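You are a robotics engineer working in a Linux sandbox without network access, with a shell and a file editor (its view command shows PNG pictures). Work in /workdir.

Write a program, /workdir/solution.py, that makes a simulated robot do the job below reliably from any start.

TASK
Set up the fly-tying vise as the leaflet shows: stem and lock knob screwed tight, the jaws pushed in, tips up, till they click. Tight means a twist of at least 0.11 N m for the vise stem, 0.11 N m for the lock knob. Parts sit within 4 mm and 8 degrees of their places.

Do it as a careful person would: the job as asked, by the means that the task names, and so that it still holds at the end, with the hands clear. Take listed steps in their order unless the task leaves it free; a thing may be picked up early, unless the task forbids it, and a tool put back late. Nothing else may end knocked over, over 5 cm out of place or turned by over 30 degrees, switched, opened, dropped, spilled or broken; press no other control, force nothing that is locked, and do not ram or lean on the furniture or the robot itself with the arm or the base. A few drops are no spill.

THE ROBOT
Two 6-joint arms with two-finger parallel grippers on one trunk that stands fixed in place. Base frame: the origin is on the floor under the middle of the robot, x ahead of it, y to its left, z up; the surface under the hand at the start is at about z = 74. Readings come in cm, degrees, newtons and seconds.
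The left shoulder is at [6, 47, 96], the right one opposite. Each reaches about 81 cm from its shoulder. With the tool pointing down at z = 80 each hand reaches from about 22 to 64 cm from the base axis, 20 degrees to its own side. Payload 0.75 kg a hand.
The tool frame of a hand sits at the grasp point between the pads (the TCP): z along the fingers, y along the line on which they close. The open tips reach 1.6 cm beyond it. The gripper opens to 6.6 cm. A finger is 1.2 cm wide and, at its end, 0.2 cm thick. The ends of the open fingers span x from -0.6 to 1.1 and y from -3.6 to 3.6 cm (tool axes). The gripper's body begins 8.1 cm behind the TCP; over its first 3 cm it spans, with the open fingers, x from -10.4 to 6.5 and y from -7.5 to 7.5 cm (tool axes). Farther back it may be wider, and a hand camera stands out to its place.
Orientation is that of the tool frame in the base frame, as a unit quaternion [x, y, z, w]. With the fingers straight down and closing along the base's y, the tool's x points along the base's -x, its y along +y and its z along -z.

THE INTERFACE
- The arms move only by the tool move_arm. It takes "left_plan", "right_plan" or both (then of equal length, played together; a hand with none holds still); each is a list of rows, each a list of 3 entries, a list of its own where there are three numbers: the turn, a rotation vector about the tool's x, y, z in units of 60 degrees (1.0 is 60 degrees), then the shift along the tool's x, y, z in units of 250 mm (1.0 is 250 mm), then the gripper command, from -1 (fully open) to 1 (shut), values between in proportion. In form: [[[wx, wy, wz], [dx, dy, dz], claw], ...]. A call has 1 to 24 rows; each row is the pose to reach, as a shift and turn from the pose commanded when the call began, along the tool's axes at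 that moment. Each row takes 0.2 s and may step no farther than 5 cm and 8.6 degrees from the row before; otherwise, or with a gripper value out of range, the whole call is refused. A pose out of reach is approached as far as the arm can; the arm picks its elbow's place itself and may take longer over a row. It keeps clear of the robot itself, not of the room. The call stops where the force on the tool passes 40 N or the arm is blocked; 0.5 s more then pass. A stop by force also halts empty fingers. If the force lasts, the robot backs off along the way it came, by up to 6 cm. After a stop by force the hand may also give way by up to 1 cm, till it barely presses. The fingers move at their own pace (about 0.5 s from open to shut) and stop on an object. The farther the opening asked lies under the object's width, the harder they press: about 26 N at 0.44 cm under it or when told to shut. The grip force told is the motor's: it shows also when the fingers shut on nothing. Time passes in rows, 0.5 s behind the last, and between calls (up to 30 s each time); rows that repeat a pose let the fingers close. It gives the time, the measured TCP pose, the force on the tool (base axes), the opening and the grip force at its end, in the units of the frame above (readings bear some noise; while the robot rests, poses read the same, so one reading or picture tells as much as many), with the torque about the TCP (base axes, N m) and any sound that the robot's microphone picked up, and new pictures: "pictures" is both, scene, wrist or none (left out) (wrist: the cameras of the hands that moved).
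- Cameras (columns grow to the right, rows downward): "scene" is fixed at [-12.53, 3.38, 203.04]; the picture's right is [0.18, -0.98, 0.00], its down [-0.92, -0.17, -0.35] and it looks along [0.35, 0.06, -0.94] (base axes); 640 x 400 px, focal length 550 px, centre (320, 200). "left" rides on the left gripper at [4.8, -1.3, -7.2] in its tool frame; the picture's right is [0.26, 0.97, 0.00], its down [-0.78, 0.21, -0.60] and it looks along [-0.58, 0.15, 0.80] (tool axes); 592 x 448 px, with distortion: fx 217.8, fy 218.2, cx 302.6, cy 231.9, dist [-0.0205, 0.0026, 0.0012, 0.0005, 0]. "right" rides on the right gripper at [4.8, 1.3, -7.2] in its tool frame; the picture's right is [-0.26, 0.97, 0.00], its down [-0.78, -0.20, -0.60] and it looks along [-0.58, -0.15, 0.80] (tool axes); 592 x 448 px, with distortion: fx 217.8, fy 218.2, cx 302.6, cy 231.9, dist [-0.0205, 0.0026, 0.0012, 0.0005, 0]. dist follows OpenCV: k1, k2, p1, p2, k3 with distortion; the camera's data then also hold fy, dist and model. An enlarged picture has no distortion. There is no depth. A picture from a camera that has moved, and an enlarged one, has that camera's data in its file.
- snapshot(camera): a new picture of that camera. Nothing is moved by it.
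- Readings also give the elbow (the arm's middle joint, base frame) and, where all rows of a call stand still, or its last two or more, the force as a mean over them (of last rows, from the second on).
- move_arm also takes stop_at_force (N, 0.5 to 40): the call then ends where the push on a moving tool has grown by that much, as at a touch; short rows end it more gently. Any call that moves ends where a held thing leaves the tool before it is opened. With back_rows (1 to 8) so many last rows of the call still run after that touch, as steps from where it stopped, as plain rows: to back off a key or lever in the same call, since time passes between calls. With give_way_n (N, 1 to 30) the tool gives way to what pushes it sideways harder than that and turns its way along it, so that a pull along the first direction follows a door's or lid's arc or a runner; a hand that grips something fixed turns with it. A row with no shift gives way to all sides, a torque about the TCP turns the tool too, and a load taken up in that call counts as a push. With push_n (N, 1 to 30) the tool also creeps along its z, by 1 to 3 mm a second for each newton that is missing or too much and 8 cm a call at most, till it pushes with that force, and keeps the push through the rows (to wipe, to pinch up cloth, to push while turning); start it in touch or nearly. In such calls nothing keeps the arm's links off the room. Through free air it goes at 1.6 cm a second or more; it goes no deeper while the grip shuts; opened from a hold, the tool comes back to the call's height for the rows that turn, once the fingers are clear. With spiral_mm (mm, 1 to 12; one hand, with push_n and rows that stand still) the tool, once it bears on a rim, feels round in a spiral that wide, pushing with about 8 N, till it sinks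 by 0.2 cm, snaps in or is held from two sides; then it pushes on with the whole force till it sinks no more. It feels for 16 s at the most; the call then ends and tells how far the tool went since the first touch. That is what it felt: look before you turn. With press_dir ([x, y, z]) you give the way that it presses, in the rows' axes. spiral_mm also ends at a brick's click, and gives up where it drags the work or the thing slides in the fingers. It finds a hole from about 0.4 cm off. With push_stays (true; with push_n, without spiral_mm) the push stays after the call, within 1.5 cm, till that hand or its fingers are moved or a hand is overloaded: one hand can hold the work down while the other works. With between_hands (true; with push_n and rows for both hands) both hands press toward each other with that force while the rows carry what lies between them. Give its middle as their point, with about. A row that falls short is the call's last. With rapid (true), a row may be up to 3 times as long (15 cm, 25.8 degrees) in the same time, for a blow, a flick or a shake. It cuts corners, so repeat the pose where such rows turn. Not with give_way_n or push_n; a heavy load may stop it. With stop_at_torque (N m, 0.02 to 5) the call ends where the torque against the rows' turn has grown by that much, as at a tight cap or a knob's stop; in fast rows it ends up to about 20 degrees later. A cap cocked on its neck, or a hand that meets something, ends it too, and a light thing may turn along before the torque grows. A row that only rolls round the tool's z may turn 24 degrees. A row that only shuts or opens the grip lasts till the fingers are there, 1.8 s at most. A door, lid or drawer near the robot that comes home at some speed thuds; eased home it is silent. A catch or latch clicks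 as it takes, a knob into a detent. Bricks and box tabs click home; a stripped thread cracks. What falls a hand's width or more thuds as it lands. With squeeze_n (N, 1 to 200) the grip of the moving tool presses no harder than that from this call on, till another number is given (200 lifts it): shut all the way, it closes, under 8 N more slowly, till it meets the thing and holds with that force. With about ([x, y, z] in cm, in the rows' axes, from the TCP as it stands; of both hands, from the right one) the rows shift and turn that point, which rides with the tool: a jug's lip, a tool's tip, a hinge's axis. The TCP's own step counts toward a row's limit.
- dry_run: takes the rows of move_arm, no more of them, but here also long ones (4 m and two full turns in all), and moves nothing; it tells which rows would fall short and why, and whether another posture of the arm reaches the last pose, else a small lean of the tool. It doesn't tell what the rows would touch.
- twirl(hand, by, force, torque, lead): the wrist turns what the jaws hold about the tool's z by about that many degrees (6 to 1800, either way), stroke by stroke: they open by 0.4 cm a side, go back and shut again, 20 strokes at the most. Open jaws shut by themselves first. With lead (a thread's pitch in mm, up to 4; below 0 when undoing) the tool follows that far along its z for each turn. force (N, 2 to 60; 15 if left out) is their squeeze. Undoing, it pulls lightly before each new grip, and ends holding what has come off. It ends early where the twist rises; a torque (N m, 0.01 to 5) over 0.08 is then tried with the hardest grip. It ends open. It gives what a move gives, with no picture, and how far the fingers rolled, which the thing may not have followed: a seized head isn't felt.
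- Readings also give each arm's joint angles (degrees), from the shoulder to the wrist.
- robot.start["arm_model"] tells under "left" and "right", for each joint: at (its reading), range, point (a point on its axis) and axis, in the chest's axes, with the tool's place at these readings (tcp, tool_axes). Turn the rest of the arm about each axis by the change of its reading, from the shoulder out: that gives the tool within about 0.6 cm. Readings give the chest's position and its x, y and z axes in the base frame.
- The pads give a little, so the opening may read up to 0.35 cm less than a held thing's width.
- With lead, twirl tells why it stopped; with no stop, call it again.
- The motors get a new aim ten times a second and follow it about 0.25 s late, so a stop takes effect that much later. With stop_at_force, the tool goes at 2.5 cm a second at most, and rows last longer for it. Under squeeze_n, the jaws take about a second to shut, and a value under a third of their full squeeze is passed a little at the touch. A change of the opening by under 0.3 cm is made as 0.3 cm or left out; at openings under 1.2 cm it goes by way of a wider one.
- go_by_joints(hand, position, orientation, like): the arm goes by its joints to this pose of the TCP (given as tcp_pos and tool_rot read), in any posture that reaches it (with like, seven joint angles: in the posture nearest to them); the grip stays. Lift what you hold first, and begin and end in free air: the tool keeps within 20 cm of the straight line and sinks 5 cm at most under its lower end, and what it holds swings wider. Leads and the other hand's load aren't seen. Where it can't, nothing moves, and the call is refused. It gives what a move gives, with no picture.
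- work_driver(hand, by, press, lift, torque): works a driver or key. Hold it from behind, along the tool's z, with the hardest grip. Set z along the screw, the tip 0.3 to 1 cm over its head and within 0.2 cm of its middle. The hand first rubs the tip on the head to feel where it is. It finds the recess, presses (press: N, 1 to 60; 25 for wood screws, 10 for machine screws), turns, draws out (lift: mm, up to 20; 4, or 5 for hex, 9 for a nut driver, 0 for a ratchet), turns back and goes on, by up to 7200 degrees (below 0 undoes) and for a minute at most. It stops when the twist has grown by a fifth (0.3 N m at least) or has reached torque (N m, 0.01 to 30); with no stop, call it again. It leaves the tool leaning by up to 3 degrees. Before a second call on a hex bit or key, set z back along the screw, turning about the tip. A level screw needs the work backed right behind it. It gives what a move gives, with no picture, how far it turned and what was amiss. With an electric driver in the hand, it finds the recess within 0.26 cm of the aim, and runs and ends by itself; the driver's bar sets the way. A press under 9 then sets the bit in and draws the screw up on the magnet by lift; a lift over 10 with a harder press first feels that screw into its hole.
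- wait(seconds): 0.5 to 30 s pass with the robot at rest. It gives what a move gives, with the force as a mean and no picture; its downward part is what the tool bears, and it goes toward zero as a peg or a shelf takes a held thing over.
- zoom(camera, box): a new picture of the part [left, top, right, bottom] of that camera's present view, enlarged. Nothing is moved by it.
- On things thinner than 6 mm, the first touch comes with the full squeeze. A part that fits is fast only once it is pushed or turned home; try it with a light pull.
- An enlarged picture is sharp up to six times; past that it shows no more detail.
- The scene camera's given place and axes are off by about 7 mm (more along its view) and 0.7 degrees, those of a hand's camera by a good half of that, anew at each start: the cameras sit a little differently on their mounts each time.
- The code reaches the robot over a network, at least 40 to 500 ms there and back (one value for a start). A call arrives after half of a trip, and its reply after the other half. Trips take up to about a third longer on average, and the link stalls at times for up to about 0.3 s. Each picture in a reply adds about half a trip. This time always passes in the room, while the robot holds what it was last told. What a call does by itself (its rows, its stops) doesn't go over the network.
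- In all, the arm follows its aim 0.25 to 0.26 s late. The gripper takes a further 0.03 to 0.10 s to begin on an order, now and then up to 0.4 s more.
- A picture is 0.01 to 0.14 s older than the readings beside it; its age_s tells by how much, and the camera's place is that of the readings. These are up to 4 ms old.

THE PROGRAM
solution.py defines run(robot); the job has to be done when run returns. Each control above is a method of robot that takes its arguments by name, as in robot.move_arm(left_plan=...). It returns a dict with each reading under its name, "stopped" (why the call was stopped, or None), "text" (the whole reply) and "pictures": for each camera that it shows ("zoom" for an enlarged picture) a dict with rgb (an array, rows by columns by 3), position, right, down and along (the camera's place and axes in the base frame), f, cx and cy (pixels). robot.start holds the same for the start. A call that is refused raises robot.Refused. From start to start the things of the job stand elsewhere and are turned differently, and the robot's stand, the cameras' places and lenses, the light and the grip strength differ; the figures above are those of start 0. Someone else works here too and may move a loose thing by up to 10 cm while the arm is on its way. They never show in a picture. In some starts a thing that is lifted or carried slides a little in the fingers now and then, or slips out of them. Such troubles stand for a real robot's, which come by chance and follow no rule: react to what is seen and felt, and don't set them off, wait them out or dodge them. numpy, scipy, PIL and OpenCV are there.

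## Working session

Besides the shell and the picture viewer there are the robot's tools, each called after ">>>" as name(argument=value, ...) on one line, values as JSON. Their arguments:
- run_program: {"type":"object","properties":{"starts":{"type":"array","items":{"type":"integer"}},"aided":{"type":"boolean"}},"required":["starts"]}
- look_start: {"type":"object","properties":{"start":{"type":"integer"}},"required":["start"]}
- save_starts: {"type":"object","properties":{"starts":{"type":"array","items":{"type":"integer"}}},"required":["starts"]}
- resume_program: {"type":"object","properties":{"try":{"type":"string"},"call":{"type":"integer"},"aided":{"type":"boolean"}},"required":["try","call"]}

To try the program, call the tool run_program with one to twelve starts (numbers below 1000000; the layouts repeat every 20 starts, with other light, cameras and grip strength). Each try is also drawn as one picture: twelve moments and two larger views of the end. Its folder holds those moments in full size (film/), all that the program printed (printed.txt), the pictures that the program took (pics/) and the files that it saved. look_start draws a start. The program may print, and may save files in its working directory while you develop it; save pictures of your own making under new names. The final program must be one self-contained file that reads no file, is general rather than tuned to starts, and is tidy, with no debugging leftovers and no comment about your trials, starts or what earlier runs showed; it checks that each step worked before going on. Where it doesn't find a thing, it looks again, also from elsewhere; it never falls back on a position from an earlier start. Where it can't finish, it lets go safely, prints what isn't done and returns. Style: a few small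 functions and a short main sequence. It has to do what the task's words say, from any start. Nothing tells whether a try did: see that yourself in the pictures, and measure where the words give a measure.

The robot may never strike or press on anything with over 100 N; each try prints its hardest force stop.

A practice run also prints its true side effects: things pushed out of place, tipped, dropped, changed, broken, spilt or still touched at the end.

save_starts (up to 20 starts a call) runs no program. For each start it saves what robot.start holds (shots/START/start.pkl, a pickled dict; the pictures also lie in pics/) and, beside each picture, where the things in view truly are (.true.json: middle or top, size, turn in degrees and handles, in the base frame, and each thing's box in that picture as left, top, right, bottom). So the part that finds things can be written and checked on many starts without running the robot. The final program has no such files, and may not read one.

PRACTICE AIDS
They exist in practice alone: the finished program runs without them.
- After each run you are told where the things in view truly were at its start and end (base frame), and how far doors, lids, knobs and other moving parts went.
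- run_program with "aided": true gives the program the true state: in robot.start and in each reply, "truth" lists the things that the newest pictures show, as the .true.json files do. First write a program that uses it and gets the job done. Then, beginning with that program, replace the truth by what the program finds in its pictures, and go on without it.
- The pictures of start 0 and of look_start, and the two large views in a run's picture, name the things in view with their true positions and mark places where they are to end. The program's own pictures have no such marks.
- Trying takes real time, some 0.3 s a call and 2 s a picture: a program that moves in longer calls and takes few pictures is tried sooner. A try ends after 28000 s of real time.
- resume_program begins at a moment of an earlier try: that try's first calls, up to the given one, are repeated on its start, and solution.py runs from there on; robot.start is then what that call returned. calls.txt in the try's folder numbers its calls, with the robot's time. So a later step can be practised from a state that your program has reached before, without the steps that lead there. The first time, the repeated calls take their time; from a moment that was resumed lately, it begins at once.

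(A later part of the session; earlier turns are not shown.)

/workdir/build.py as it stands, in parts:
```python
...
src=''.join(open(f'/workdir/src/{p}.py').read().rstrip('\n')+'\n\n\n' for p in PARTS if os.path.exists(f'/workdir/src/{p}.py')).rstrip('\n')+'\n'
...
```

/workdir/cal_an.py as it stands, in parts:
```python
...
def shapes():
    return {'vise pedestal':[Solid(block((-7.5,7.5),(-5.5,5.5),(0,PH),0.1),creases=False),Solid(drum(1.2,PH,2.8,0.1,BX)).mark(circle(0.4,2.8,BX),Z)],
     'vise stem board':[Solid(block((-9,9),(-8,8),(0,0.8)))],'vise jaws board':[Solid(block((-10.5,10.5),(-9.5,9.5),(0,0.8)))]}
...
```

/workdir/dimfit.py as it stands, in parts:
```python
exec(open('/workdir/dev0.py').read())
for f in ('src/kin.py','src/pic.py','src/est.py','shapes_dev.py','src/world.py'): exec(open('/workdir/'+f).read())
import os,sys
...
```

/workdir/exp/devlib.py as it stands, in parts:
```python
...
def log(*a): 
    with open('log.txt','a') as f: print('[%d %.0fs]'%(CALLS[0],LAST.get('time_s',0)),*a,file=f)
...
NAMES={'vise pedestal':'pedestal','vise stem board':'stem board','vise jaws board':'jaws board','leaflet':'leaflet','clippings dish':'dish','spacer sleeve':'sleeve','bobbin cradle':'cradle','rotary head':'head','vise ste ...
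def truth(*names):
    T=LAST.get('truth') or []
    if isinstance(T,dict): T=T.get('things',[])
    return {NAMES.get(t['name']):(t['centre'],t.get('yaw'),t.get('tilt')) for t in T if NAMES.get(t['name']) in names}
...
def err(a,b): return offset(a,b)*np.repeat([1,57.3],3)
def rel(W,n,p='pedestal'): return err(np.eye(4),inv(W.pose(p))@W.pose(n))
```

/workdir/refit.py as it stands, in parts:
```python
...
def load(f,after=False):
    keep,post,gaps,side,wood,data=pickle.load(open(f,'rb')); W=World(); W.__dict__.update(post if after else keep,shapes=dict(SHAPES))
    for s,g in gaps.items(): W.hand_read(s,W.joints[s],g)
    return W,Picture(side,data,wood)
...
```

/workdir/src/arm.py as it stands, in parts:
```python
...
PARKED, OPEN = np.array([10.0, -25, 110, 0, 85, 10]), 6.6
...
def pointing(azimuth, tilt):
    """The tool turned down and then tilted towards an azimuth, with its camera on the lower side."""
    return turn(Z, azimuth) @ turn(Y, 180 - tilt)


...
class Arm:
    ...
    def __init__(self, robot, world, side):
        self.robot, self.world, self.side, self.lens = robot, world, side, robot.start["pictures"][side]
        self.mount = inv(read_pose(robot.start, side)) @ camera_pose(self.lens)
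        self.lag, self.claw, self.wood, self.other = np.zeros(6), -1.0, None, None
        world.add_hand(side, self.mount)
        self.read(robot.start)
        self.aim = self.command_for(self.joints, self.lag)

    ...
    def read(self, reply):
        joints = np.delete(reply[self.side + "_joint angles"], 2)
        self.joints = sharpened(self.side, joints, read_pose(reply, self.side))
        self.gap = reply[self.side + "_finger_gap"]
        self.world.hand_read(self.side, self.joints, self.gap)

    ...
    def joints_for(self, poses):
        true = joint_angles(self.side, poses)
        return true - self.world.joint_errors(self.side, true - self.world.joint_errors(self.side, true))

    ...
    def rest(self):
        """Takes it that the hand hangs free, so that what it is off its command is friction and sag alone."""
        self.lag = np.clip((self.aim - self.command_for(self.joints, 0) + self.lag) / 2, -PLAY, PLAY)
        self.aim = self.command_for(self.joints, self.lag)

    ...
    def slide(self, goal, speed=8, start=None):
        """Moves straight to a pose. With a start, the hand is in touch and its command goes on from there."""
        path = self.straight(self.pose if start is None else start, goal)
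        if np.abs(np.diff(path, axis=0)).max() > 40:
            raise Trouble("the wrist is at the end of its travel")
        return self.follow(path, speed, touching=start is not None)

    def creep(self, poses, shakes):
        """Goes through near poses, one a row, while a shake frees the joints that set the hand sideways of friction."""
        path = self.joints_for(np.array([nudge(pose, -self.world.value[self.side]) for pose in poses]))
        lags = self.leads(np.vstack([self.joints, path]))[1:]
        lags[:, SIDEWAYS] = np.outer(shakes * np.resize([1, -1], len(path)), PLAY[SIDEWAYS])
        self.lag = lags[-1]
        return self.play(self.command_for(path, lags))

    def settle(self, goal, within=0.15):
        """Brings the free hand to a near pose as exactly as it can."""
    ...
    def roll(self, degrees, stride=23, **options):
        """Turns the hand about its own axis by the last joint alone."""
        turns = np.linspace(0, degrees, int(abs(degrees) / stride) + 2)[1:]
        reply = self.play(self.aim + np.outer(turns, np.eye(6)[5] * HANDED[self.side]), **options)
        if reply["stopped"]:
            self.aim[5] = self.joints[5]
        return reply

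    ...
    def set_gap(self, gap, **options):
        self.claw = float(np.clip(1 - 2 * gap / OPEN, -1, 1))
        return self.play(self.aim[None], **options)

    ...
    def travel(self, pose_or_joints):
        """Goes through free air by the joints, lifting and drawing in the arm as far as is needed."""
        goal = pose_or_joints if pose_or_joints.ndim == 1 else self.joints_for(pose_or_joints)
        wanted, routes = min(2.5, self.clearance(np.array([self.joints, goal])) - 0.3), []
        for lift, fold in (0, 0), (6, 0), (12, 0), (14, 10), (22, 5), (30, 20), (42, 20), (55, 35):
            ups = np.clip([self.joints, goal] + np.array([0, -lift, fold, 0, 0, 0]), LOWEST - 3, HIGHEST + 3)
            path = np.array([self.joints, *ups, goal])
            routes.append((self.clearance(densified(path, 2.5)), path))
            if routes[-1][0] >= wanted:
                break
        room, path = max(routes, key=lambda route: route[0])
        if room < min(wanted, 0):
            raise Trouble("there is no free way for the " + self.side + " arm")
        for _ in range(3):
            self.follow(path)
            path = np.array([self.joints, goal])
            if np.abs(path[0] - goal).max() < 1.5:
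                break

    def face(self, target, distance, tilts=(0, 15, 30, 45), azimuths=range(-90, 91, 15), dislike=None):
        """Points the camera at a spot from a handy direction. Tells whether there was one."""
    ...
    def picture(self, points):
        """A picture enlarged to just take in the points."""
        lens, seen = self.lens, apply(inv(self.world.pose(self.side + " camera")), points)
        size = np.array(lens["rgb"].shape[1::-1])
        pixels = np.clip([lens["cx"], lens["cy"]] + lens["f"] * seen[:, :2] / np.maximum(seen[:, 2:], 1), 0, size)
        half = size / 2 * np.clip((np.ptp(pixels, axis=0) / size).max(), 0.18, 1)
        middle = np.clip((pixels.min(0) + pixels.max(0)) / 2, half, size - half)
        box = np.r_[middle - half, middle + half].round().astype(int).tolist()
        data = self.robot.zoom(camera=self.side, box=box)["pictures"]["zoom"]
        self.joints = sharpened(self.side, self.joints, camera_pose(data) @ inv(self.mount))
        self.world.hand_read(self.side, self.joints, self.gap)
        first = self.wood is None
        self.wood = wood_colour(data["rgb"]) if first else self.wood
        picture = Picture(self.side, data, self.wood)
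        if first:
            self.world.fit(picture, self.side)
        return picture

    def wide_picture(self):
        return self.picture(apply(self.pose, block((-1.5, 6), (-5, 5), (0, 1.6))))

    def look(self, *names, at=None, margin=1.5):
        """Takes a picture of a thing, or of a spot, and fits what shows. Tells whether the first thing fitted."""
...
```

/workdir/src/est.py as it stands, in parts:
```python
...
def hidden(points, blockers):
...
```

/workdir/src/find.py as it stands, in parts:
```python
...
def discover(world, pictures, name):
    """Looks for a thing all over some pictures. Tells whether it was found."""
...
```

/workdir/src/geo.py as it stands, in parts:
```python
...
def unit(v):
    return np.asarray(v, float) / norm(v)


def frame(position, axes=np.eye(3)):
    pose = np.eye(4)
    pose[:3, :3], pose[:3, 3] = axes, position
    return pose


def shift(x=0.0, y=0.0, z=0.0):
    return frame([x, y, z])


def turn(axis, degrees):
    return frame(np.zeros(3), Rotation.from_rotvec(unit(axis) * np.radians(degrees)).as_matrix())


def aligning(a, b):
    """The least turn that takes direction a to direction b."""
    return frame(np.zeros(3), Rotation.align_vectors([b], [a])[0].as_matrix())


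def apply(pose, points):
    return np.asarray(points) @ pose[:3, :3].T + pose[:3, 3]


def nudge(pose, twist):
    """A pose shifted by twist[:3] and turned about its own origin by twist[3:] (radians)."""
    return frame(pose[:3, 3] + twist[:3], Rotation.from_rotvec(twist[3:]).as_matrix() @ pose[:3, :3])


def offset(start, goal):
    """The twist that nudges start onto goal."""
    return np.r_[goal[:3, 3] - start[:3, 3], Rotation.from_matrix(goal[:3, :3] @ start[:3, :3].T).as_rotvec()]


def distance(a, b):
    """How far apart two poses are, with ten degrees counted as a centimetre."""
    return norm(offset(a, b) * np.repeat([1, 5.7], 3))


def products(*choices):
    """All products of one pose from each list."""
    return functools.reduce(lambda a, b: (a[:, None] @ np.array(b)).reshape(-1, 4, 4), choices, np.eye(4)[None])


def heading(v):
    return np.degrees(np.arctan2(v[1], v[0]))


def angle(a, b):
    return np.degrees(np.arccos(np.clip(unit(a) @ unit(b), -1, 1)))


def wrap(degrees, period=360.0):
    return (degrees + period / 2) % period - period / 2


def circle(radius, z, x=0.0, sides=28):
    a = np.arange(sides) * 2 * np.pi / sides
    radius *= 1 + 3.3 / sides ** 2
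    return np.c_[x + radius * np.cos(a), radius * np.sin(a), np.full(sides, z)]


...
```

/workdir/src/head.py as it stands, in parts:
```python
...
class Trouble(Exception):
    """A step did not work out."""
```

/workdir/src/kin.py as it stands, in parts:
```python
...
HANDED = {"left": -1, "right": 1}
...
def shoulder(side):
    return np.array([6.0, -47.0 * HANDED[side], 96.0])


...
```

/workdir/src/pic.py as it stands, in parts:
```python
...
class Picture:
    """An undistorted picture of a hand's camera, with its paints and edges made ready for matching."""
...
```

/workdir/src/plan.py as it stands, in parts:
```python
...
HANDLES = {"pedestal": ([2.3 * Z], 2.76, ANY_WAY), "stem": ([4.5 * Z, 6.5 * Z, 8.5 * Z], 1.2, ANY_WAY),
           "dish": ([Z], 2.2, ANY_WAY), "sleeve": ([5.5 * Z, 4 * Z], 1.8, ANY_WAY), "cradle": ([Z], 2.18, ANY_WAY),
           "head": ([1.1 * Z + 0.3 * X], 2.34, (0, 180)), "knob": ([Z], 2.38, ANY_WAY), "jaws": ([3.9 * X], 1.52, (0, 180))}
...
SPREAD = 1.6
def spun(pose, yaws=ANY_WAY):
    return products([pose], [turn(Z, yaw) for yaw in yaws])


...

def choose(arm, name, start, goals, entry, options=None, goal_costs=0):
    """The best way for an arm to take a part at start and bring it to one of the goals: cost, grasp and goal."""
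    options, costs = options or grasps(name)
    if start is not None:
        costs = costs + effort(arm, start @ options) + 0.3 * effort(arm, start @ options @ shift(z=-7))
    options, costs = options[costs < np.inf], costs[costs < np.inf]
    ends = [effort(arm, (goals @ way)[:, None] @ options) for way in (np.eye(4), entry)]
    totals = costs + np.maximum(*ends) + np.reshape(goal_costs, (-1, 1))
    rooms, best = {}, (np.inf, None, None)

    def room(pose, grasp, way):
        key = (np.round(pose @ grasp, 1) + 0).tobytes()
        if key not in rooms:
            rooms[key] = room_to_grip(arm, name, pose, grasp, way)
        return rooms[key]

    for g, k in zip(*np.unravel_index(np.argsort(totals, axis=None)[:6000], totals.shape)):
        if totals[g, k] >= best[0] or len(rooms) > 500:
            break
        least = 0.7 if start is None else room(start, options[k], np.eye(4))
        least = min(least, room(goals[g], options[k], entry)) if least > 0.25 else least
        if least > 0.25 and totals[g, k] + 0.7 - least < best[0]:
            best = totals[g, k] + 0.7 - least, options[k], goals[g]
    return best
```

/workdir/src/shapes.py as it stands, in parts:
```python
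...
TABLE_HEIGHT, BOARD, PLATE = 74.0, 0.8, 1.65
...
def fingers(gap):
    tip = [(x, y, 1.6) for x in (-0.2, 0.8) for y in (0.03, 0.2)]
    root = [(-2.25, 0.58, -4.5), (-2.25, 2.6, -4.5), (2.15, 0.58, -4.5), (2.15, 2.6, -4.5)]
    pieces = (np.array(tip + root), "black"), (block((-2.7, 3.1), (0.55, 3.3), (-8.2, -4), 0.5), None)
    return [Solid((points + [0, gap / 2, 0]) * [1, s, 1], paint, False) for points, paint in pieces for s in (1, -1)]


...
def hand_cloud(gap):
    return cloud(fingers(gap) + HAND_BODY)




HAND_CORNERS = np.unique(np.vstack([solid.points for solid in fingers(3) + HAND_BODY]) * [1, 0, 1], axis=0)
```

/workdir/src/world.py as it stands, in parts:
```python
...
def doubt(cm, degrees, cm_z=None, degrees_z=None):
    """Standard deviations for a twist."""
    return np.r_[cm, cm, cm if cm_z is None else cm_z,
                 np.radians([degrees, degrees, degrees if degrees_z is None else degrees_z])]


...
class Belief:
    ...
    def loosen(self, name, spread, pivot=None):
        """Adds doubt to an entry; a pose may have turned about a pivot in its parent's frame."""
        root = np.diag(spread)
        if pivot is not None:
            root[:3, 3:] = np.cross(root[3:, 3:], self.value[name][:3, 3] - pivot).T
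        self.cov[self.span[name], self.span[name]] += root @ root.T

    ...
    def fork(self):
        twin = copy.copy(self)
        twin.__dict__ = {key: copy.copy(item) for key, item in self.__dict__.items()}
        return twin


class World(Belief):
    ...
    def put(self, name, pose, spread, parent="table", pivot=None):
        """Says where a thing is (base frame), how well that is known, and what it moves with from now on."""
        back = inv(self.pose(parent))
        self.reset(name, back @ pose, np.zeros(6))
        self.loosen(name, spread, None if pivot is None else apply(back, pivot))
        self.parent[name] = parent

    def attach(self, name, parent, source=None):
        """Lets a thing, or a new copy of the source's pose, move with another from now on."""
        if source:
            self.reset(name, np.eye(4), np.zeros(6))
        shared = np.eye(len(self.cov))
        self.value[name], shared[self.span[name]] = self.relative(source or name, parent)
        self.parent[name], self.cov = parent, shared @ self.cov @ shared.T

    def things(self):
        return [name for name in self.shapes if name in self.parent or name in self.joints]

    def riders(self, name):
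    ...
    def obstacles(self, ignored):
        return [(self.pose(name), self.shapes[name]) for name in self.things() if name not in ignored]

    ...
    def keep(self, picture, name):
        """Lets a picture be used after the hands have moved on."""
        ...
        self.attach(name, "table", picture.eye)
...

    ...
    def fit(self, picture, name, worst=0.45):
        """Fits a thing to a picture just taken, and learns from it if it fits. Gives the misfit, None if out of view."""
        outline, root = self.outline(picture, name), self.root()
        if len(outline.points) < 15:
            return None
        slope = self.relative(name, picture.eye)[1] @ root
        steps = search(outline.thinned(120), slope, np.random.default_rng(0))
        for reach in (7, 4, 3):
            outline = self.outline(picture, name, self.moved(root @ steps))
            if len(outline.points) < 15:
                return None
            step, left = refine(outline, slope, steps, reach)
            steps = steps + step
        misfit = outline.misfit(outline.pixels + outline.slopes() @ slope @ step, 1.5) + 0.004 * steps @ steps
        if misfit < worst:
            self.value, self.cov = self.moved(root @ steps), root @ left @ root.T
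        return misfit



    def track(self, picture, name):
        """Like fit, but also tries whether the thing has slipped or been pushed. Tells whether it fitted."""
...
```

```bash
cd /workdir && cat exp/devlib.py build.py exp/tw4.py t_plan.py refit.py fake.py; ls start0/pics v | head -80
```

```text
import pickle, time, sys, os
np.set_printoptions(precision=2, suppress=True, linewidth=200)
T0=time.time(); CALLS=[0]; LAST={}
def log(*a): 
    with open('log.txt','a') as f: print('[%d %.0fs]'%(CALLS[0],LAST.get('time_s',0)),*a,file=f)
class Logged:
    def __init__(self,robot): self._r=robot; self.start=robot.start; self.Refused=robot.Refused; LAST.update(robot.start)
    def __getattr__(self,name):
        def call(**k):
            CALLS[0]+=1
            r=getattr(self._r,name)(**k); LAST.update(r)
            if name not in('zoom',):
                known=('time_s','left_','right_','chest')
                extra=[l for l in r['text'].split('\n') if not l.startswith(known) and 'joints allow' not in l and not l.startswith('truth')]
                if r.get('stopped') or extra: log('   !',name,r.get('stopped'),extra)
            return r
        return call
NAMES={'vise pedestal':'pedestal','vise stem board':'stem board','vise jaws board':'jaws board','leaflet':'leaflet','clippings dish':'dish','spacer sleeve':'sleeve','bobbin cradle':'cradle','rotary head':'head','vise stem':'stem','lock knob':'knob','vise jaws':'jaws'}
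def truth(*names):
    T=LAST.get('truth') or []
    if isinstance(T,dict): T=T.get('things',[])
    return {NAMES.get(t['name']):(t['centre'],t.get('yaw'),t.get('tilt')) for t in T if NAMES.get(t['name']) in names}
def draw(W,pic,k=1.5):
    im=cv2.resize(pic.rgb,None,fx=k,fy=k,interpolation=cv2.INTER_CUBIC)
    for n in W.things():
        if any(s.paint for s in W.shapes[n]):
            for u in W.outline(pic,n).pixels: cv2.circle(im,tuple(int(x) for x in np.round((u+0.5)*k-0.5)),1,(255,0,0),-1)
    return im
_look,_picture,_fit=Arm.look,Arm.picture,World.fit; FITS={}; PIC=[None]
def picture(self,points):
    PIC[0]=_picture(self,points); return PIC[0]
def fit(self,picture,name,worst=0.45):
    r=_fit(self,picture,name,worst)
    if r is not None: FITS[name]=FITS.get(name,'')+' %.2f'%r
    return r
def state(W): return dict(W.__dict__,shapes=None)
def look(self,name,*spots,**k):
    FITS.clear(); W=self.world; before=inv(self.pose)@W.pose(name); keep=copy.deepcopy(state(W)); r=_look(self,name,*spots,**k); p=PIC[0]
    log('look',self.side,name,' |'.join(k+v for k,v in FITS.items()),'moved',offset(before,inv(self.pose)@W.pose(name))*np.repeat([1,57.3],3))
    cv2.imwrite('L%03d_%s_%s.jpg'%(CALLS[0],self.side[0],name),draw(W,p)[...,::-1])
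    pickle.dump((keep,state(W),{a.side:a.gap for a in (self,self.other)},self.side,self.wood,dict(rgb=p.rgb,f=p.f,cx=p.centre[0]+.5,cy=p.centre[1]+.5)),open('L%03d.pkl'%CALLS[0],'wb'))
    return r
Arm.look,Arm.picture,World.fit=look,picture,fit
def checkpoint(arms,tag):
    log('CHECKPOINT',tag)
    pickle.dump((CALLS[0],state(arms[0].world),[{k:v for k,v in a.__dict__.items() if k not in('robot','world','other')} for a in arms]),open('ck_%s.pkl'%tag,'wb'))
def restore(robot,path):
    CALLS[0],w,aa=pickle.load(open(path,'rb')); W=World(); W.__dict__.update(w,shapes=dict(SHAPES)); arms=[Arm.__new__(Arm) for _ in aa]
    for a,d,o in zip(arms,aa,arms[::-1]): a.__dict__.update(d,robot=robot,world=W,other=o); W.hand_read(a.side,a.joints,a.gap)
    return arms
def setup(robot):
    W=World(); arms=[Arm(robot,W,s) for s in HANDED]; arms[0].other,arms[1].other=arms[::-1]
    return arms
def err(a,b): return offset(a,b)*np.repeat([1,57.3],3)
def rel(W,n,p='pedestal'): return err(np.eye(4),inv(W.pose(p))@W.pose(n))
import sys
# build.py [final | dev MAIN SECONDS]
PARTS='head geo shapes kin pic est world find arm plan job'.split()
import os
src=''.join(open(f'/workdir/src/{p}.py').read().rstrip('\n')+'\n\n\n' for p in PARTS if os.path.exists(f'/workdir/src/{p}.py')).rstrip('\n')+'\n'
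if __name__=='__main__':
    if sys.argv[1]!='final':
        src+='\n\n'+open('/workdir/exp/devlib.py').read()+'\n\n'+open(sys.argv[2]).read()+f'''
_run=run
def run(robot):
    import faulthandler,traceback
    faulthandler.dump_traceback_later({int(sys.argv[3])}, exit=True)
    try: _run(Logged(robot))
    except Exception: traceback.print_exc(file=sys.stdout)
    print('wall',round(time.time()-T0),'cpu',round(time.process_time()))
'''
    open('/workdir/solution.py','w').write(src)
def run(robot):
    arms=setup(robot); L,R=arms; W=L.world
    survey(arms,list(RESTS)); checkpoint(arms,'survey')
    P=W.pose('pedestal')
    c,g,goal=choose(R,'stem',W.pose('stem'),spun(P@shift(z=2.4)),shift(z=1.5)); log('plan',c,g[:3,3],angle(-g[:3,2],Z)*np.sign(-g[2,0]))
    pick(R,'stem',g); log('gap',R.gap,'in hand',err(inv(g),W.value['stem']),truth('stem'),heading(W.pose('stem')[:3,0]))
    R.travel(hand_for(R,'stem',shift(z=2.5)@goal))
    log('watch',watch(L,apply(W.pose('pedestal'),[0,0,3.2])))
    R.look('stem','pedestal');L.look('stem','pedestal')
    mate(R,'stem',shift(z=2.8),-Z,0.35,'pedestal'); log('IN',rel(W,'stem'),truth('stem','pedestal'))
    R.rest(); R.slide(R.pose)
    let_go(R,'stem','pedestal',doubt(0.05,1,0.1,30)); R.slide(R.pose@shift(z=-8)); L.travel(PARKED)
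    log('watch',watch(R,apply(W.pose('stem'),[0,0,15]))); R.look('stem',at=apply(W.pose('stem'),[0,0,15.6]),margin=3); log(rel(W,'stem'),truth('stem','pedestal'))
    def grasp():
        opts=products([shift(z=16.4)],spun(np.eye(4),range(0,360,90)),[pointing(0,0)]); q=L.joints_for(W.pose('stem')@opts); return W.pose('stem')@opts[np.argmin(abs(q[:,5]))]
    L.set_gap(2.4); L.travel(grasp()@shift(z=-6))
    L.look('stem','pedestal'); L.slide(grasp()@shift(z=-2)); L.look('stem','pedestal'); L.settle(grasp()); L.look('stem','pedestal'); L.settle(grasp()); log('hand',err(grasp(),L.pose),rel(W,'stem'))
    checkpoint(arms,'twirl')
    def show(tag,r):
        robot.zoom(camera='right',box=[0,0,592,448])
        log(tag,'q5 %.1f lag %.2f gap %.2f z %.2f'%(L.joints[5],(L.aim-L.joints)[5],L.gap,L.pose[2,3]),r['left_wrist_torque'][2],r['left_contact_force'],truth('stem','pedestal'))
    def screw(sign):
        tot=0
        for k in range(8):
            L.set_gap(0); q=L.joints[5]; r=L.roll(sign*165+q,stop_at_torque=0.12); tot+=q-L.joints[5]
            if r['stopped']: break
            L.set_gap(2.2); L.roll(-270*sign)
        show('screwed %.0f'%tot,r)
    show('grip',L.set_gap(0))
    screw(1); show('more',L.roll(8))
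    L.set_gap(2.2); L.roll(-8); L.set_gap(0); L.roll(-35) if L.joints[5]<130 else None
    screw(-1); show('more',L.roll(-5)); L.roll(7)
    L.rest(); P0=L.pose; show('lift',L.slide(shift(z=0.35)@P0,3))
    show('turn',L.roll(-40 if L.joints[5]<100 else 50))
    show('down',L.slide(shift(z=-0.7)@L.pose,3)); L.rest()
    screw(1); show('more',L.roll(8))
    show('open',L.set_gap(2.4))
exec(open('/workdir/dev1.py').read())
class R: pass
def setup(s):
    r=R(); r.start=pickle.load(open(f'/workdir/shots/{s}/start.pkl','rb')); W=World(); A={h:Arm(r,W,h) for h in HANDED}; A['left'].other,A['right'].other=A['right'],A['left']
    for n,t in truth0(s).items():
        if n: W.put(n,init_pose(n,t),doubt(.1,1))
    return W,A
PL={'stem':(shift(z=2.4),1.5),'dish':(shift(z=4.6),15.8),'sleeve':(shift(z=6.6),13.8),'cradle':(shift(z=13.1)@turn(Z,-50),7.3),'head':(shift(z=16.4),4),'knob':(shift(z=19.2),1.2),'jaws':(shift(1.58,0,17.5),0)}
if __name__=='__main__':
  for s in map(int,sys.argv[1:]):
    W,A=setup(s); P=W.pose('pedestal'); out=[]; t0=time.time()
    for n,(pl,up) in PL.items():
        goals=(P@pl)[None]; gc=0; entry=shift(z=up) if up else shift(3)
        if n in ROUND: goals=spun(P@pl)
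        if n=='sleeve': goals=np.vstack([goals,])
        if n=='dish': goals=products(goals,[shift(z=z) for z in range(6)]); gc=np.arange(6)*.2; entry=shift(z=13)
        res=[]
        for h in HANDED:
            c,g,goal=choose(A[h],n,W.pose(n),goals,entry,goal_costs=gc)
            res.append('-' if g is None else '%s%.1f t%.0f%s'%(h[0],c,angle(-g[:3,2],Z)*np.sign(-g[2,0]+1e-9),' +%.0f'%(goal[2,3]-(P@pl)[2,3]) if n=='dish' else ''))
        out.append(n+' '+'/'.join(res)); W.put(n,P@(pl if n!='stem' else shift(z=1.8)),doubt(.1,1))
    print(s,'rL %.0f rR %.0f'%tuple(norm((P[:3,3]-shoulder(h))[:2]) for h in HANDED),' | '.join(out),'%.0fs'%(time.time()-t0),flush=True)
# python3 refit.py OUT name[,name] L.pkl...   : refits with the present model, loose prior, and draws overlays
exec(open('/workdir/dev1.py').read())
def load(f,after=False):
    keep,post,gaps,side,wood,data=pickle.load(open(f,'rb')); W=World(); W.__dict__.update(post if after else keep,shapes=dict(SHAPES))
    for s,g in gaps.items(): W.hand_read(s,W.joints[s],g)
    return W,Picture(side,data,wood)
def drawk(W,pic,k,names=None):
    im=cv2.resize(pic.rgb,None,fx=k,fy=k,interpolation=cv2.INTER_CUBIC)
    for n in names or W.things():
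        if any(s.paint for s in W.shapes[n]):
            for u in W.outline(pic,n).pixels: cv2.circle(im,tuple(int(x) for x in np.round((u+0.5)*k-0.5)),1,(255,0,0),-1)
    return im
if __name__=='__main__':
    ims=[]
    for f in sys.argv[3:]:
        W,p=load(f,True)
        for n in sys.argv[2].split(','):
            W.loosen(n,doubt(0.15,0.7)); print(f,n,W.fit(p,n,9),W.fit(p,n,9),'px/cm',p.f/W.relative(n,p.eye)[0][2,3])
        ims.append(drawk(W,p,1.6))
    ims+=[ims[0]*0]*(len(ims)%2)
    Image.fromarray(np.vstack([np.hstack(ims[i:i+2]) for i in range(0,len(ims),2)])).save(sys.argv[1])
# a kinematic stand-in for the robot, to catch plain errors before a real run
import pickle,sys,importlib.util,numpy as np,os
from scipy.spatial.transform import Rotation
spec=importlib.util.spec_from_file_location('sol','/workdir/solution.py'); S=importlib.util.module_from_spec(spec); sys.modules['sol']=S; spec.loader.exec_module(S)
class Fake:
    class Refused(Exception): pass
    def __init__(s,n):
        s.start=pickle.load(open(f'/workdir/shots/{n}/start.pkl','rb')); s.t=0
        s.H={h:S.read_pose(s.start,h) for h in S.HANDED}; s.gap={h:6.6 for h in S.HANDED}
        s.M={h:np.linalg.inv(s.H[h])@S.camera_pose(s.start['pictures'][h]) for h in S.HANDED}
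    def reply(s):
        r=dict(stopped=None,text='',time_s=s.t)
        for h,H in s.H.items():
            r.update({h+'_tcp_pos':H[:3,3],h+'_tool_rot':Rotation.from_matrix(H[:3,:3]).as_quat(),h+'_joint angles':np.insert(S.joint_angles(h,H),2,0),h+'_finger_gap':s.gap[h],h+'_contact_force':np.zeros(3)})
        return r
    def move_arm(s,**k):
        for h in s.H:
            rows=k.get(h+'_plan')
            if not rows: continue
            assert len(rows)<=24; prev=np.eye(4)
            for w,d,c in rows:
                T=S.frame(np.array(d)*25,Rotation.from_rotvec(np.array(w)*60,degrees=True).as_matrix()); o=S.offset(prev,T); prev=T
                assert np.linalg.norm(o[:3])<5 and np.degrees(np.linalg.norm(o[3:]))<8.6,o
            s.H[h]=s.H[h]@T; s.gap[h]=3.3*(1-c); s.t+=.2*len(rows)+.7
        return s.reply()
    def zoom(s,camera,box):
        C=s.H[camera]@s.M[camera]; k=592/(box[2]-box[0])
        return dict(pictures=dict(zoom=dict(rgb=np.zeros((448,592,3),np.uint8),f=217*k,cx=(302-box[0])*k,cy=(232-box[1])*k,position=C[:3,3],right=C[:3,0],down=C[:3,1],along=C[:3,2])))
if __name__=='__main__':
    os.makedirs('/tmp/fake',exist_ok=True); os.chdir('/tmp/fake'); open('log.txt','w'); S.run(Fake(int(sys.argv[1]))); print(open('log.txt').read())
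start0/pics:
000_left.json
000_left.png
000_right.json
000_right.png
000_scene.json
000_scene.png

v:
a.png
b.png
c.png
cal11.pkl
cal6.pkl
col.pkl
d1.png
d3.png
d50.png
dims.json
dims_a.json
f_0_00.png
f_0_01.png
f_0_02.png
f_0_03.png
f_0_04.png
f_0_05.png
f_0_06.png
f_0_07.png
f_0_08.png
f_0_09.png
f_0_10.png
f_20_00.png
f_20_01.png
f_20_02.png
f_20_03.png
f_20_04.png
f_20_05.png
f_20_06.png
f_20_07.png
f_21_00.png
f_21_01.png
f_21_02.png
f_21_03.png
f_21_04.png
f_21_05.png
f_21_06.png
f_21_07.png
f_22_00.png
f_22_01.png
f_22_02.png
f_22_03.png
f_22_04.png
f_22_05.png
f_22_06.png
f_22_07.png
f_23_00.png
f_23_01.png
f_23_02.png
f_23_03.png
f_23_04.png
f_23_05.png
f_23_06.png
f_23_07.png
f_24_00.png
f_24_01.png
f_24_02.png
f_24_03.png
f_24_04.png
f_24_05.png
f_24_06.png
f_24_07.png
f_25_00.png
f_25_01.png
f_25_02.png
f_25_03.png
f_25_04.png
f_25_05.png
f_25_06.png
f_25_07.png
f_27_00.png
```

View /workdir/start0/pics/000_scene.png

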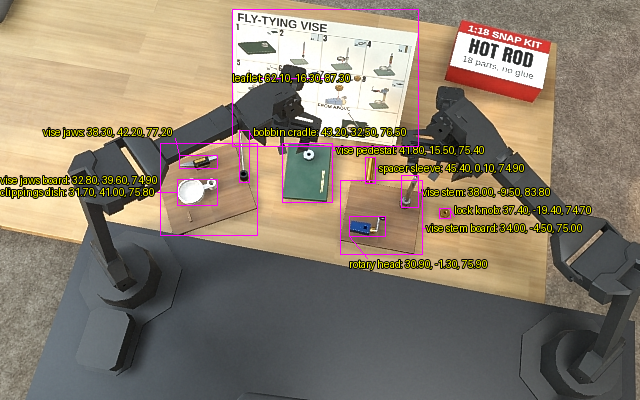

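```bash
cd /workdir && cp -r src src_0045 && python3 - <<'EOF'
import re
p='src/world.py'; s=open(p).read()
s=s.replace('''        return [name for name in self.shapes if name in self.parent or name in self.joints]
''','''        return [name for name in self.shapes if self.knows(name)]

    def knows(self, name):
        return name in (None, *self.joints) or name in self.parent and self.knows(self.parent[name])
''')
s=s.replace("        return misfit\n\n\n\n","        return misfit\n\n")
open(p,'w').write(s)
p='build.py'; s=open(p).read()
s=s.replace("    if sys.argv[1]!='final':","    if sys.argv[1]=='final': src=''.join(l for l in src.splitlines(True) if not l.rstrip().endswith('#dev'))\n    else:")
open(p,'w').write(s)
p='src/shapes.py'; s=open(p).read()
s=s.replace("HAND_BODY)\n\n\n\n\nHAND_CORNERS","HAND_BODY)\n\n\nHAND_CORNERS")
open(p,'w').write(s)
EOF
cat > src/job.py <<'EOF'
# ---------------------------------------------------------------- handling parts

OUTLOOKS = {"left": [(38, 15), (53, 15), (55, 38), (39, 42)], "right": [(38, -18), (52, -15), (51, 4), (37, 0)]}
# For each part, in the leaflet's order: where it is set on the pedestal, the way it goes in, and for how far.
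PLACES = {"stem": (shift(z=2.3) @ turn(Z, 1.5), -Z, 0.5), "dish": (shift(z=4.6), -Z, 14.8),
          "sleeve": (shift(z=6.6), -Z, 12.8), "cradle": (shift(z=13.1) @ turn(Z, -50), -Z, 6.3),
          "head": (shift(z=16.4), -Z, 3.0), "knob": (shift(z=19.0), -Z, 0.4), "jaws": (shift(1.58, 0, 17.5), -X, 2.0)}
PERIODS = {"stem": 90, "sleeve": 1, "knob": 1}


def survey(arms, names):
    """Photographs the table from above with both hands, from new places each time, until these things are found."""
    world = arms[0].world
    for change in (0, 0), (-5, 6), (5, -6):
        pictures = []
        for arm in arms:
            arm.other.travel(PARKED)
            for spot in np.add(OUTLOOKS[arm.side], change):
                if arm.face(np.r_[spot, TABLE_HEIGHT], 36):
                    pictures.append(arm.wide_picture())
                    world.keep(pictures[-1], f"view {len(pictures)}")
        names = [name for name in names if not discover(world, pictures, name)]
        if not names:
            return
    raise Trouble("not found: " + ", ".join(names))


def place_of(world, name, short=0.0):
    """Where a part is to be set, or that far short of it, turned about its axis no more than it has to be."""
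    place, way, _ = PLACES[name]
    goal, pose = world.pose("pedestal") @ place @ frame(-way * short), world.pose(name)
    yaw = heading((inv(goal) @ aligning(pose[:3, 2], goal[:3, 2]) @ pose)[:3, 0])
    return goal @ turn(Z, yaw - wrap(yaw, PERIODS.get(name, 360)))


def miss(world, name):
    """How far a part is off its place, along and about the axes of that place, in cm and degrees."""
    return offset(np.eye(4), inv(place_of(world, name)) @ world.pose(name)) * np.repeat([1, 180 / np.pi], 3)


def approach(arm, name, grasp):
    """Brings the open hand round a part, looking on the way."""
    world = arm.world
    arm.set_gap(HANDLES[name][1] + SPREAD)
    arm.travel(world.pose(name) @ grasp @ shift(z=-7))
    for back in 3, 0:
        if not arm.look(name):
            raise Trouble("the " + name + " is not where it was")
        arm.slide(world.pose(name) @ grasp @ shift(z=-back))
    arm.settle(world.pose(name) @ grasp, 0.25)


def grip(arm, name):
    """Shuts the hand on a part, which then lies squarely between the fingers."""
    world, (points, width, sides) = arm.world, HANDLES[name]
    arm.set_gap(0)
    arm.rest()
    log('grip', name, arm.gap, err(arm.pose, world.pose(name))[:3])  #dev
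    if not width - 0.55 < arm.gap < width + 0.3:
        raise Trouble("the grip on the " + name + " missed")
    pose = inv(arm.pose) @ world.pose(name)
    handle = min(apply(pose, points), key=norm)
    across = pose[:3, :3] @ (pose[1, :3] * ([1, 1, 0] if len(sides) > 2 else Y))
    pose = frame(handle * [1, 0, 1]) @ aligning(across, Y) @ frame(-handle) @ pose
    spread = np.r_[0.15, 0.07, 0.15, np.radians([1.2, 3, 1.2])]
    world.put(name, arm.pose @ pose, spread, arm.side, apply(arm.pose, handle))


def hand_for(arm, name, goal):
    """The tool pose that brings a held part to a goal."""
    return goal @ inv(arm.world.value[name])


def let_go(arm, name, parent, spread):
    world = arm.world
    world.attach(name, parent)
    arm.set_gap(HANDLES[name][1] + SPREAD)
    arm.rest()
    world.loosen(name, spread)
    arm.slide(arm.pose @ shift(z=-6))


def watch(arm, spot):
    """Has the free hand look at a spot from the side, across the other camera's line of sight."""
    world = arm.world
    sight = unit(spot - world.pose(arm.other.side + " camera")[:3, 3])
    ring = spot + circle(1.6, 0, sides=6)

    def dislike(eye):
        blockers = [(frame(-eye[:3]) @ pose, solids) for pose, solids in world.obstacles([arm.side, "stem", "table"])]
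        return 1.5 * (unit(spot - eye[:3]) @ sight) ** 2 + hidden(ring - eye[:3], blockers).mean()

    return arm.face(spot, 24, (70, 60, 80, 50, 40), heading(spot - shoulder(arm.side)) + np.arange(-60, 61, 15), dislike)


def read_square(arm):
    """Looks closely at the stem's square to learn how it is turned."""
    world = arm.world
    top = apply(world.pose("stem"), 15.8 * Z)
    arm.face(top, 19, (50, 40, 60, 30, 15), heading(top - shoulder(arm.side)) + np.arange(-45, 46, 15))
    if not arm.look("stem", at=top, margin=3):
        raise Trouble("the stem is not where it was")
    trials = []
    for yaw in range(0, 90, 10):
        trial = world.fork()
        trial.value["stem"] = world.value["stem"] @ turn(Z, yaw)
        trial.loosen("stem", doubt(0.02, 0, 0.02, 6))
        trials.append((trial.fit(arm.latest, "stem") or 1, trial))
    log('square', [(round(m, 2), round(wrap(heading(t.pose('stem')[:3, 0]), 90))) for m, t in trials], truth('stem'))  #dev
    world.__dict__ = min(trials, key=lambda trial: trial[0])[1].__dict__


def inspect(arm, name):
    """Both cameras look closely at where a held part meets the vise. Tells whether either saw the part."""
    world, host = arm.world, {"stem": "pedestal", "jaws": "head", "knob": "head"}.get(name, "stem")
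    for looker in arm, arm.other:
        world.loosen(looker.side, doubt(0.08, 0.1))
    world.loosen(name, doubt(0.04, 0.3))
    world.loosen("pedestal", doubt(0.08, 0, 0, 0.5))
    return any([looker.look(name, host, at=world.pose(name)[:3, 3], margin=4) for looker in (arm.other, arm)])


def mate(arm, name):
    """Pecks with a held part at the mouth of its place until it has gone in."""
    world, trim, (_, way, run) = arm.world, np.zeros(3), PLACES[name]

    def goal(sunk):
        return hand_for(arm, name, frame(place_of(world, name)[:3, :3] @ trim) @ place_of(world, name, run - sunk))

    for _ in range(8):
        arm.slide(goal(-0.9), 5)
        if not inspect(arm, name):
            raise Trouble("the " + name + " is not in the hand")
        arm.settle(goal(-0.9), 0.6)
        arm.creep([goal(sunk) for sunk in np.r_[-0.9, np.linspace(-0.9, 1.1, 11), 1.1, 1.1, 1.1]],
                  np.r_[np.linspace(2.6, 0.7, 6), 0, np.full(7, 1.2), 0])
        inspect(arm, name)
        off = miss(world, name)[:3]
        log('peck', name, miss(world, name), 'sunk %.2f' % (off @ way + run), 'trim', trim, LAST[arm.side + '_contact_force'], true_rel(name))  #dev
        if off @ way + run > min(0.7 * run, 0.45) and norm(np.cross(off, way)) < 0.3 + 0.03 * run:
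            return
        trim -= 0.6 * np.clip(off - way * (off @ way), -0.5, 0.5)
    raise Trouble("the " + name + " does not go in")


def guide(arm, name, goal):
    """Moves a held part that is on the stem to a goal, with a slight shake so that it doesn't catch."""
    start = arm.world.pose(name)
    shares = np.r_[np.linspace(0, 1, int(distance(start, goal) / 0.4) + 4), 1, 1]
    for part in np.array_split(shares, len(shares) // 24 + 1):
        arm.creep([hand_for(arm, name, nudge(start, s * offset(start, goal))) for s in part],
                  np.r_[np.full(len(part) - 1, 1.2), 0])
        log('guide', name, miss(arm.world, name), LAST[arm.side + '_contact_force'])  #dev


def goals_for(world, name):
    """The poses in which a part may be let go on the vise, what speaks against each, and where it enters from."""
    place, way, run = PLACES[name]
    shorts = range(6) if name == "dish" else [0]
    goals = products(spun(world.pose("pedestal") @ place, range(0, 360, max(PERIODS.get(name, 360), 15))),
                     [frame(-way * short) for short in shorts])
    return goals, np.resize(shorts, len(goals)) * 0.3, frame(-way * (run + 1))


def fetch(arms, name):
    """Takes up a part with the hand that can best bring it to its place."""
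    world = arms[0].world
    if name == "stem":
        read_square(min(arms, key=lambda arm: norm(world.pose(name)[:3, 3] - shoulder(arm.side))))
    goals, costs, entry = goals_for(world, name)
    plans = [(*choose(arm, name, world.pose(name), goals, entry, goal_costs=costs), arm) for arm in arms]
    cost, grasp, _, arm = min(plans, key=lambda plan: plan[0])
    if grasp is None:
        raise Trouble("no way to take the " + name)
    log('plan', name, arm.side, '%.2f' % cost, grasp[:3, 3], 'tilt %.0f' % (angle(-grasp[:3, 2], Z) * np.sign(-grasp[2, 0])))  #dev
    arm.other.travel(PARKED)
    approach(arm, name, grasp)
    grip(arm, name)
    arm.slide(shift(z=3) @ arm.pose)
    arm.look(name)
    log('in hand', err(inv(grasp), world.value[name]))  #dev
    return arm


def bring(arm, name):
    """Carries a held part to the vise and gets it started there. Gives how far short of its place it must be let go."""
    world, (place, way, run) = arm.world, PLACES[name]
    goals, costs, entry = goals_for(world, name)
    goal = choose(arm, name, None, goals, entry, (inv(world.value[name])[None], np.zeros(1)), costs, -1)[2]
    if goal is None:
        raise Trouble("the " + name + " lies badly in the hand")
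    short = -way @ (inv(world.pose("pedestal") @ place) @ goal)[:3, 3]
    arm.travel(hand_for(arm, name, goal @ frame(way * (short - run - 2.5))))
    watch(arm.other, place_of(world, name, run + 0.4)[:3, 3])
    for looker in arm.other, arm:
        looker.look(name, *(["pedestal"] if name == "stem" else ["stem", "pedestal"]))
    mate(arm, name)
    return short


def lay(arm, name, short):
    """Takes a part down the stem to its place, sets it right by what both cameras see, and lets go."""
    world = arm.world
    guide(arm, name, place_of(world, name, short - 0.3))
    watch(arm.other, place_of(world, name, short + 1)[:3, 3])
    for _ in range(4):
        world.loosen(name, doubt(0.1, 1, 0.1, 1))
        world.loosen("pedestal", doubt(0.1, 0, 0, 1))
        for looker in arm.other, arm:
            looker.look(name, "stem", "pedestal", margin=3)
        off = miss(world, name)
        log('lay', name, off, LAST[arm.side + '_contact_force'], true_rel(name))  #dev
        if off[2] - short < 0.15 + short and abs(off[5]) < 1.5:
            break
        guide(arm, name, place_of(world, name, short - 0.5))
    let_go(arm, name, "pedestal", doubt(0.1, 2, 0.2 + short, 2))
    for looker in arm.other, arm:
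        looker.look(name, "pedestal", margin=3)
    log('laid', name, miss(world, name), true_rel(name))  #dev


# ---------------------------------------------------------------- screwing

# For each threaded part: the height at which it is turned, its width there, its lead, and its height when tight.
THREADS = {"stem": (16.7, 0.8, 0.125, 1.8), "knob": (1.9, 2.38, 0.1, 18.6)}


def straddle(arm, name):
    """Brings the open hand down over a threaded part that sits in its place."""
    world, (height, width, *_) = arm.world, THREADS[name]
    watch(arm.other, apply(world.pose(name), (height - 1) * Z))
    arm.other.look(name, at=apply(world.pose(name), (height - 1) * Z), margin=3)

    def grasp():
        pose = world.pose(name)
        options = spun(frame(apply(pose, height * Z)) @ pointing(heading(pose[:3, 0]), 0), range(0, 360, 90))
        return options[np.abs(arm.joints_for(options)[:, 5]).argmin()]

    arm.set_gap(width + SPREAD)
    arm.travel(grasp() @ shift(z=-4))
    for back in 2, 0:
        arm.look(name, "pedestal", at=apply(world.pose(name), (height - 2) * Z), margin=5)
        arm.settle(grasp() @ shift(z=-back))
    log('straddle', err(grasp(), arm.pose), miss(world, name), true_rel(name))  #dev


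def tighten(arm, name):
    """Turns a part home stroke by stroke, in short steps where it may come tight. Gives the twist reached."""
    world, (_, width, lead, home) = arm.world, THREADS[name]
    free = 360 * (world.value[name][2, 3] - home) / lead - 450
    arm.set_gap(0)
    if abs(arm.gap - width + 0.1) > 0.25:
        raise Trouble("the grip on the " + name + " missed")
    turned, twists = 0, []
    while turned < 2600:
        if HANDED[arm.side] * arm.aim[5] > 150:
            arm.set_gap(width + 1.4)
            arm.roll(-270)
            arm.set_gap(0)
        step = min(165 - HANDED[arm.side] * arm.aim[5], max(free - turned, 30 if sum(twists[-1:]) < 0.1 else 8))
        twists.append(arm.roll(step)[arm.side + "_wrist_torque"][2])
        turned += step
        log('turn %.0f twist %.2f lag %.1f gap %.2f z %.2f' % (turned, twists[-1], (arm.aim - arm.joints)[5], arm.gap, arm.pose[2, 3]))  #dev
        if twists[-1] > 0.22 or min(twists[-4:]) > 0.15 and len(twists) > 3:
            break
    arm.roll(-4)
    yaw = heading((inv(world.pose("pedestal")) @ arm.pose)[:3, 1])
    arm.set_gap(width + SPREAD)
    arm.rest()
    world.put(name, world.pose("pedestal") @ shift(z=home) @ turn(Z, wrap(yaw, 90)), doubt(0.02, 0.1, 0.15, 5), "pedestal")
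    world.loosen("pedestal", doubt(0.3, 0, 0, 3))
    arm.slide(shift(z=3) @ arm.pose)
    arm.look("pedestal", name)
    arm.other.look(name, at=apply(world.pose(name), (THREADS[name][0] - 1) * Z), margin=3)
    log('tight', name, 'hand yaw %.1f' % wrap(yaw, 90), rel(world, name), true_rel(name))  #dev
    return max(twists)
EOF
python3 - <<'EOF'
p='/workdir/src/arm.py'; s=open(p).read()
s=s.replace("self.lag, self.claw, self.wood, self.other = np.zeros(6), -1.0, None, None","self.lag, self.claw, self.wood, self.other, self.latest = np.zeros(6), -1.0, None, None, None")
s=s.replace("""        picture = Picture(self.side, data, self.wood)
        if first:
            self.world.fit(picture, self.side)
        return picture
""","""        self.latest = Picture(self.side, data, self.wood)
        if first:
            self.world.fit(self.latest, self.side)
        return self.latest
""")
s=s.replace("""        goal = pose_or_joints if pose_or_joints.ndim == 1 else self.joints_for(pose_or_joints)
""","""        goal = pose_or_joints if pose_or_joints.ndim == 1 else self.joints_for(pose_or_joints)
        if np.abs(self.joints - goal).max() < 1.5:
            return
""")
open(p,'w').write(s)
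p='/workdir/src/plan.py'; s=open(p).read()
s=s.replace("def choose(arm, name, start, goals, entry, options=None, goal_costs=0):","def choose(arm, name, start, goals, entry, options=None, goal_costs=0, needed=0.25):")
s=s.replace("if least > 0.25 else least","if least > needed else least").replace("if least > 0.25 and totals","if least > needed and totals")
open(p,'w').write(s)
p='/workdir/exp/devlib.py'; s=open(p).read()
s=s.replace("if k not in('robot','world','other')}","if k not in('robot','world','other','latest')}")
s+='''
TRUE={}
def true_rel(*names):
    """truth of parts in the true pedestal frame (centre, yaw, tilt)"""
    if 'pedestal' not in TRUE: return ''
    c,yaw,_=TRUE['pedestal']; P=frame([c[0],c[1],74])@turn(Z,yaw+PYAW)@shift(-4); out=' TRUE ped (%.1f %.1f %.1f; %s)'%(*c,yaw)
    for n in names:
        if n in TRUE and n!='pedestal': out+=' %s %s yaw %s tilt %s'%(n,apply(inv(P),TRUE[n][0]),None if TRUE[n][1] is None else round(wrap(TRUE[n][1]-yaw-PYAW)),TRUE[n][2])
    return out
PYAW=0
'''
s=s.replace("r=getattr(self._r,name)(**k); LAST.update(r)","r=getattr(self._r,name)(**k); LAST.update(r); TRUE.update(truth(*NAMES.values()))")
open(p,'w').write(s)
EOF
cat dev1.py; python3 - <<'EOF'
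import json
print(json.dumps(json.load(open('/workdir/shots/6/pics/000_scene.true.json')))[:2500])
EOF
```

```text
import build,json,glob,pickle,time,sys,os
exec(build.src)
from PIL import Image
np.set_printoptions(precision=2, suppress=True, linewidth=190)
NAMES={'vise pedestal':'pedestal','vise stem board':'stem board','vise jaws board':'jaws board','leaflet':'leaflet','clippings dish':'dish','spacer sleeve':'sleeve','bobbin cradle':'cradle','rotary head':'head','vise stem':'stem','lock knob':'knob','vise jaws':'jaws'}
def truth0(s):
    T={}
    for c in ('scene','left','right'):
        for t in json.load(open(f'/workdir/shots/{s%20}/pics/000_{c}.true.json'))['things']: T[NAMES.get(t['name'])]=t
    return T
def init_pose(n,t):
    c=shift(*t['centre']); y=turn(Z,t['yaw'])
    if n=='pedestal': return c@y@turn(Z,180)@shift(-4,0,-1.4)
    if n=='dish': return c@y@turn(Z,180)@shift(-3.75,0,-1)
    if n=='sleeve': return c@y@turn(Y,t['tilt'])@shift(z=-3.25)
    if n=='cradle': return c@y@turn(Y,-t['tilt'])@turn(Z,180)@shift(-6,0,-2.4)
    if n=='head': return c@y@turn(Z,16)@shift(0.35,1.35,-1.1)
    if n=='stem': return c@y@shift(z=-8.8)
    if n=='knob': return c@y@turn(X,t['tilt'])@shift(z=-0.75)
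    if n=='jaws': return c@y@turn(Z,9)@shift(-4.6,0,-0.6)
    if n=='leaflet': return c@y@turn(Z,90)@shift(-9.65,0,-13.3)
    return shift(*t['centre'][:2],74)@y
def middle(name,pose):
    p=np.vstack([s.points for s in SHAPES[name]]); return apply(pose,(p.min(0)+p.max(0))/2)
def draw(W,pic,k=2):
    im=cv2.resize(pic.rgb,None,fx=k,fy=k,interpolation=cv2.INTER_CUBIC)
    for n in W.things():
        if any(s.paint for s in W.shapes[n]):
            for u in W.outline(pic,n).pixels: cv2.circle(im,tuple(int(x) for x in np.round((u+0.5)*k-0.5)),1,(255,0,0),-1)
    return im
def labels(W,pic,step=3):
    """paint of the nearest solid for a grid of pixels"""
    u=np.stack(np.meshgrid(np.arange(0,592,step),np.arange(0,448,step)),-1); sh=u.shape[:2]; R=pic.rays(u.reshape(-1,2)); best=np.full(len(R),1e9); lab=np.full(len(R),'',object)
    for n,(pose,solids) in W.scenery(pic.side).items():
        b=inv(pose); e=b[:3,3]; r=R@b[:3,:3].T
        for s in solids:
            sl=r@s.planes[:,:3].T+1e-12; m=-(s.planes[:,:3]@e+s.planes[:,3])/sl
            a=np.where(sl<0,m,0).max(1); z=np.where(sl>0,m,1e8).min(1); hit=(a<z)&(a<best)&(a>0); best[hit]=a[hit]; lab[hit]=f'{n if n not in HANDED else "hand"}:{s.paint}'
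    return u,lab.reshape(sh)
{"time_s": 0.0, "things": [{"name": "vise pedestal", "centre": [37.7, 10.6, 75.4], "size": [15.0, 11.0, 2.8], "yaw": -14.0, "tilt": 0, "foot_top_z": [74.0, 76.8], "box": [289, 235, 401, 284]}, {"name": "clippings dish", "centre": [38.5, 37.8, 75.8], "size": [9.7, 6.4, 2.0], "yaw": -104.0, "tilt": 0, "foot_top_z": [74.8, 76.8], "box": [210, 306, 279, 356]}, {"name": "spacer sleeve", "centre": [42.3, -7.4, 78.0], "size": [1.8, 1.8, 6.5], "yaw": 61.0, "tilt": 0, "foot_top_z": [74.8, 81.3], "box": [356, 188, 366, 223]}, {"name": "bobbin cradle", "centre": [32.3, 37.6, 77.2], "size": [14.3, 2.3, 4.8], "yaw": -104.0, "tilt": 0, "foot_top_z": [74.8, 79.6], "box": [240, 309, 335, 366]}, {"name": "rotary head", "centre": [35.9, -11.3, 75.9], "size": [2.2, 5.1, 7.9], "yaw": 75.0, "tilt": 90, "foot_top_z": [74.8, 77.0], "box": [391, 206, 413, 228]}, {"name": "vise stem", "centre": [43.0, -19.5, 83.8], "size": [2.2, 2.2, 17.6], "yaw": -90.0, "tilt": 0, "foot_top_z": [75.0, 92.6], "box": [374, 121, 384, 200]}, {"name": "lock knob", "centre": [36.6, -21.1, 75.5], "size": [2.4, 2.4, 1.5], "yaw": 7.0, "tilt": 0, "foot_top_z": [74.8, 76.3], "box": [404, 197, 416, 207]}, {"name": "vise jaws", "centre": [44.0, 34.0, 77.2], "size": [2.8, 1.6, 9.2], "yaw": 67.0, "tilt": 90, "foot_top_z": [75.8, 78.6], "box": [199, 285, 256, 310]}, {"name": "vise stem board", "centre": [39.0, -14.5, 75.0], "size": [18.0, 16.0, 2.0], "yaw": -90.0, "tilt": 0, "foot_top_z": [74.0, 76.0], "box": [335, 197, 439, 237]}, {"name": "leaflet", "centre": [63.3, 4.3, 87.3], "size": [42.0, 19.3, 26.5], "yaw": -90.0, "tilt": 0, "foot_top_z": [74.0, 100.5], "box": [118, 79, 328, 278]}, {"name": "vise jaws board", "centre": [38.3, 36.0, 74.9], "size": [21.0, 19.0, 1.8], "yaw": -104.0, "tilt": 0,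 "foot_top_z": [74.0, 75.8], "box": [141, 281, 368, 400]}]}
```

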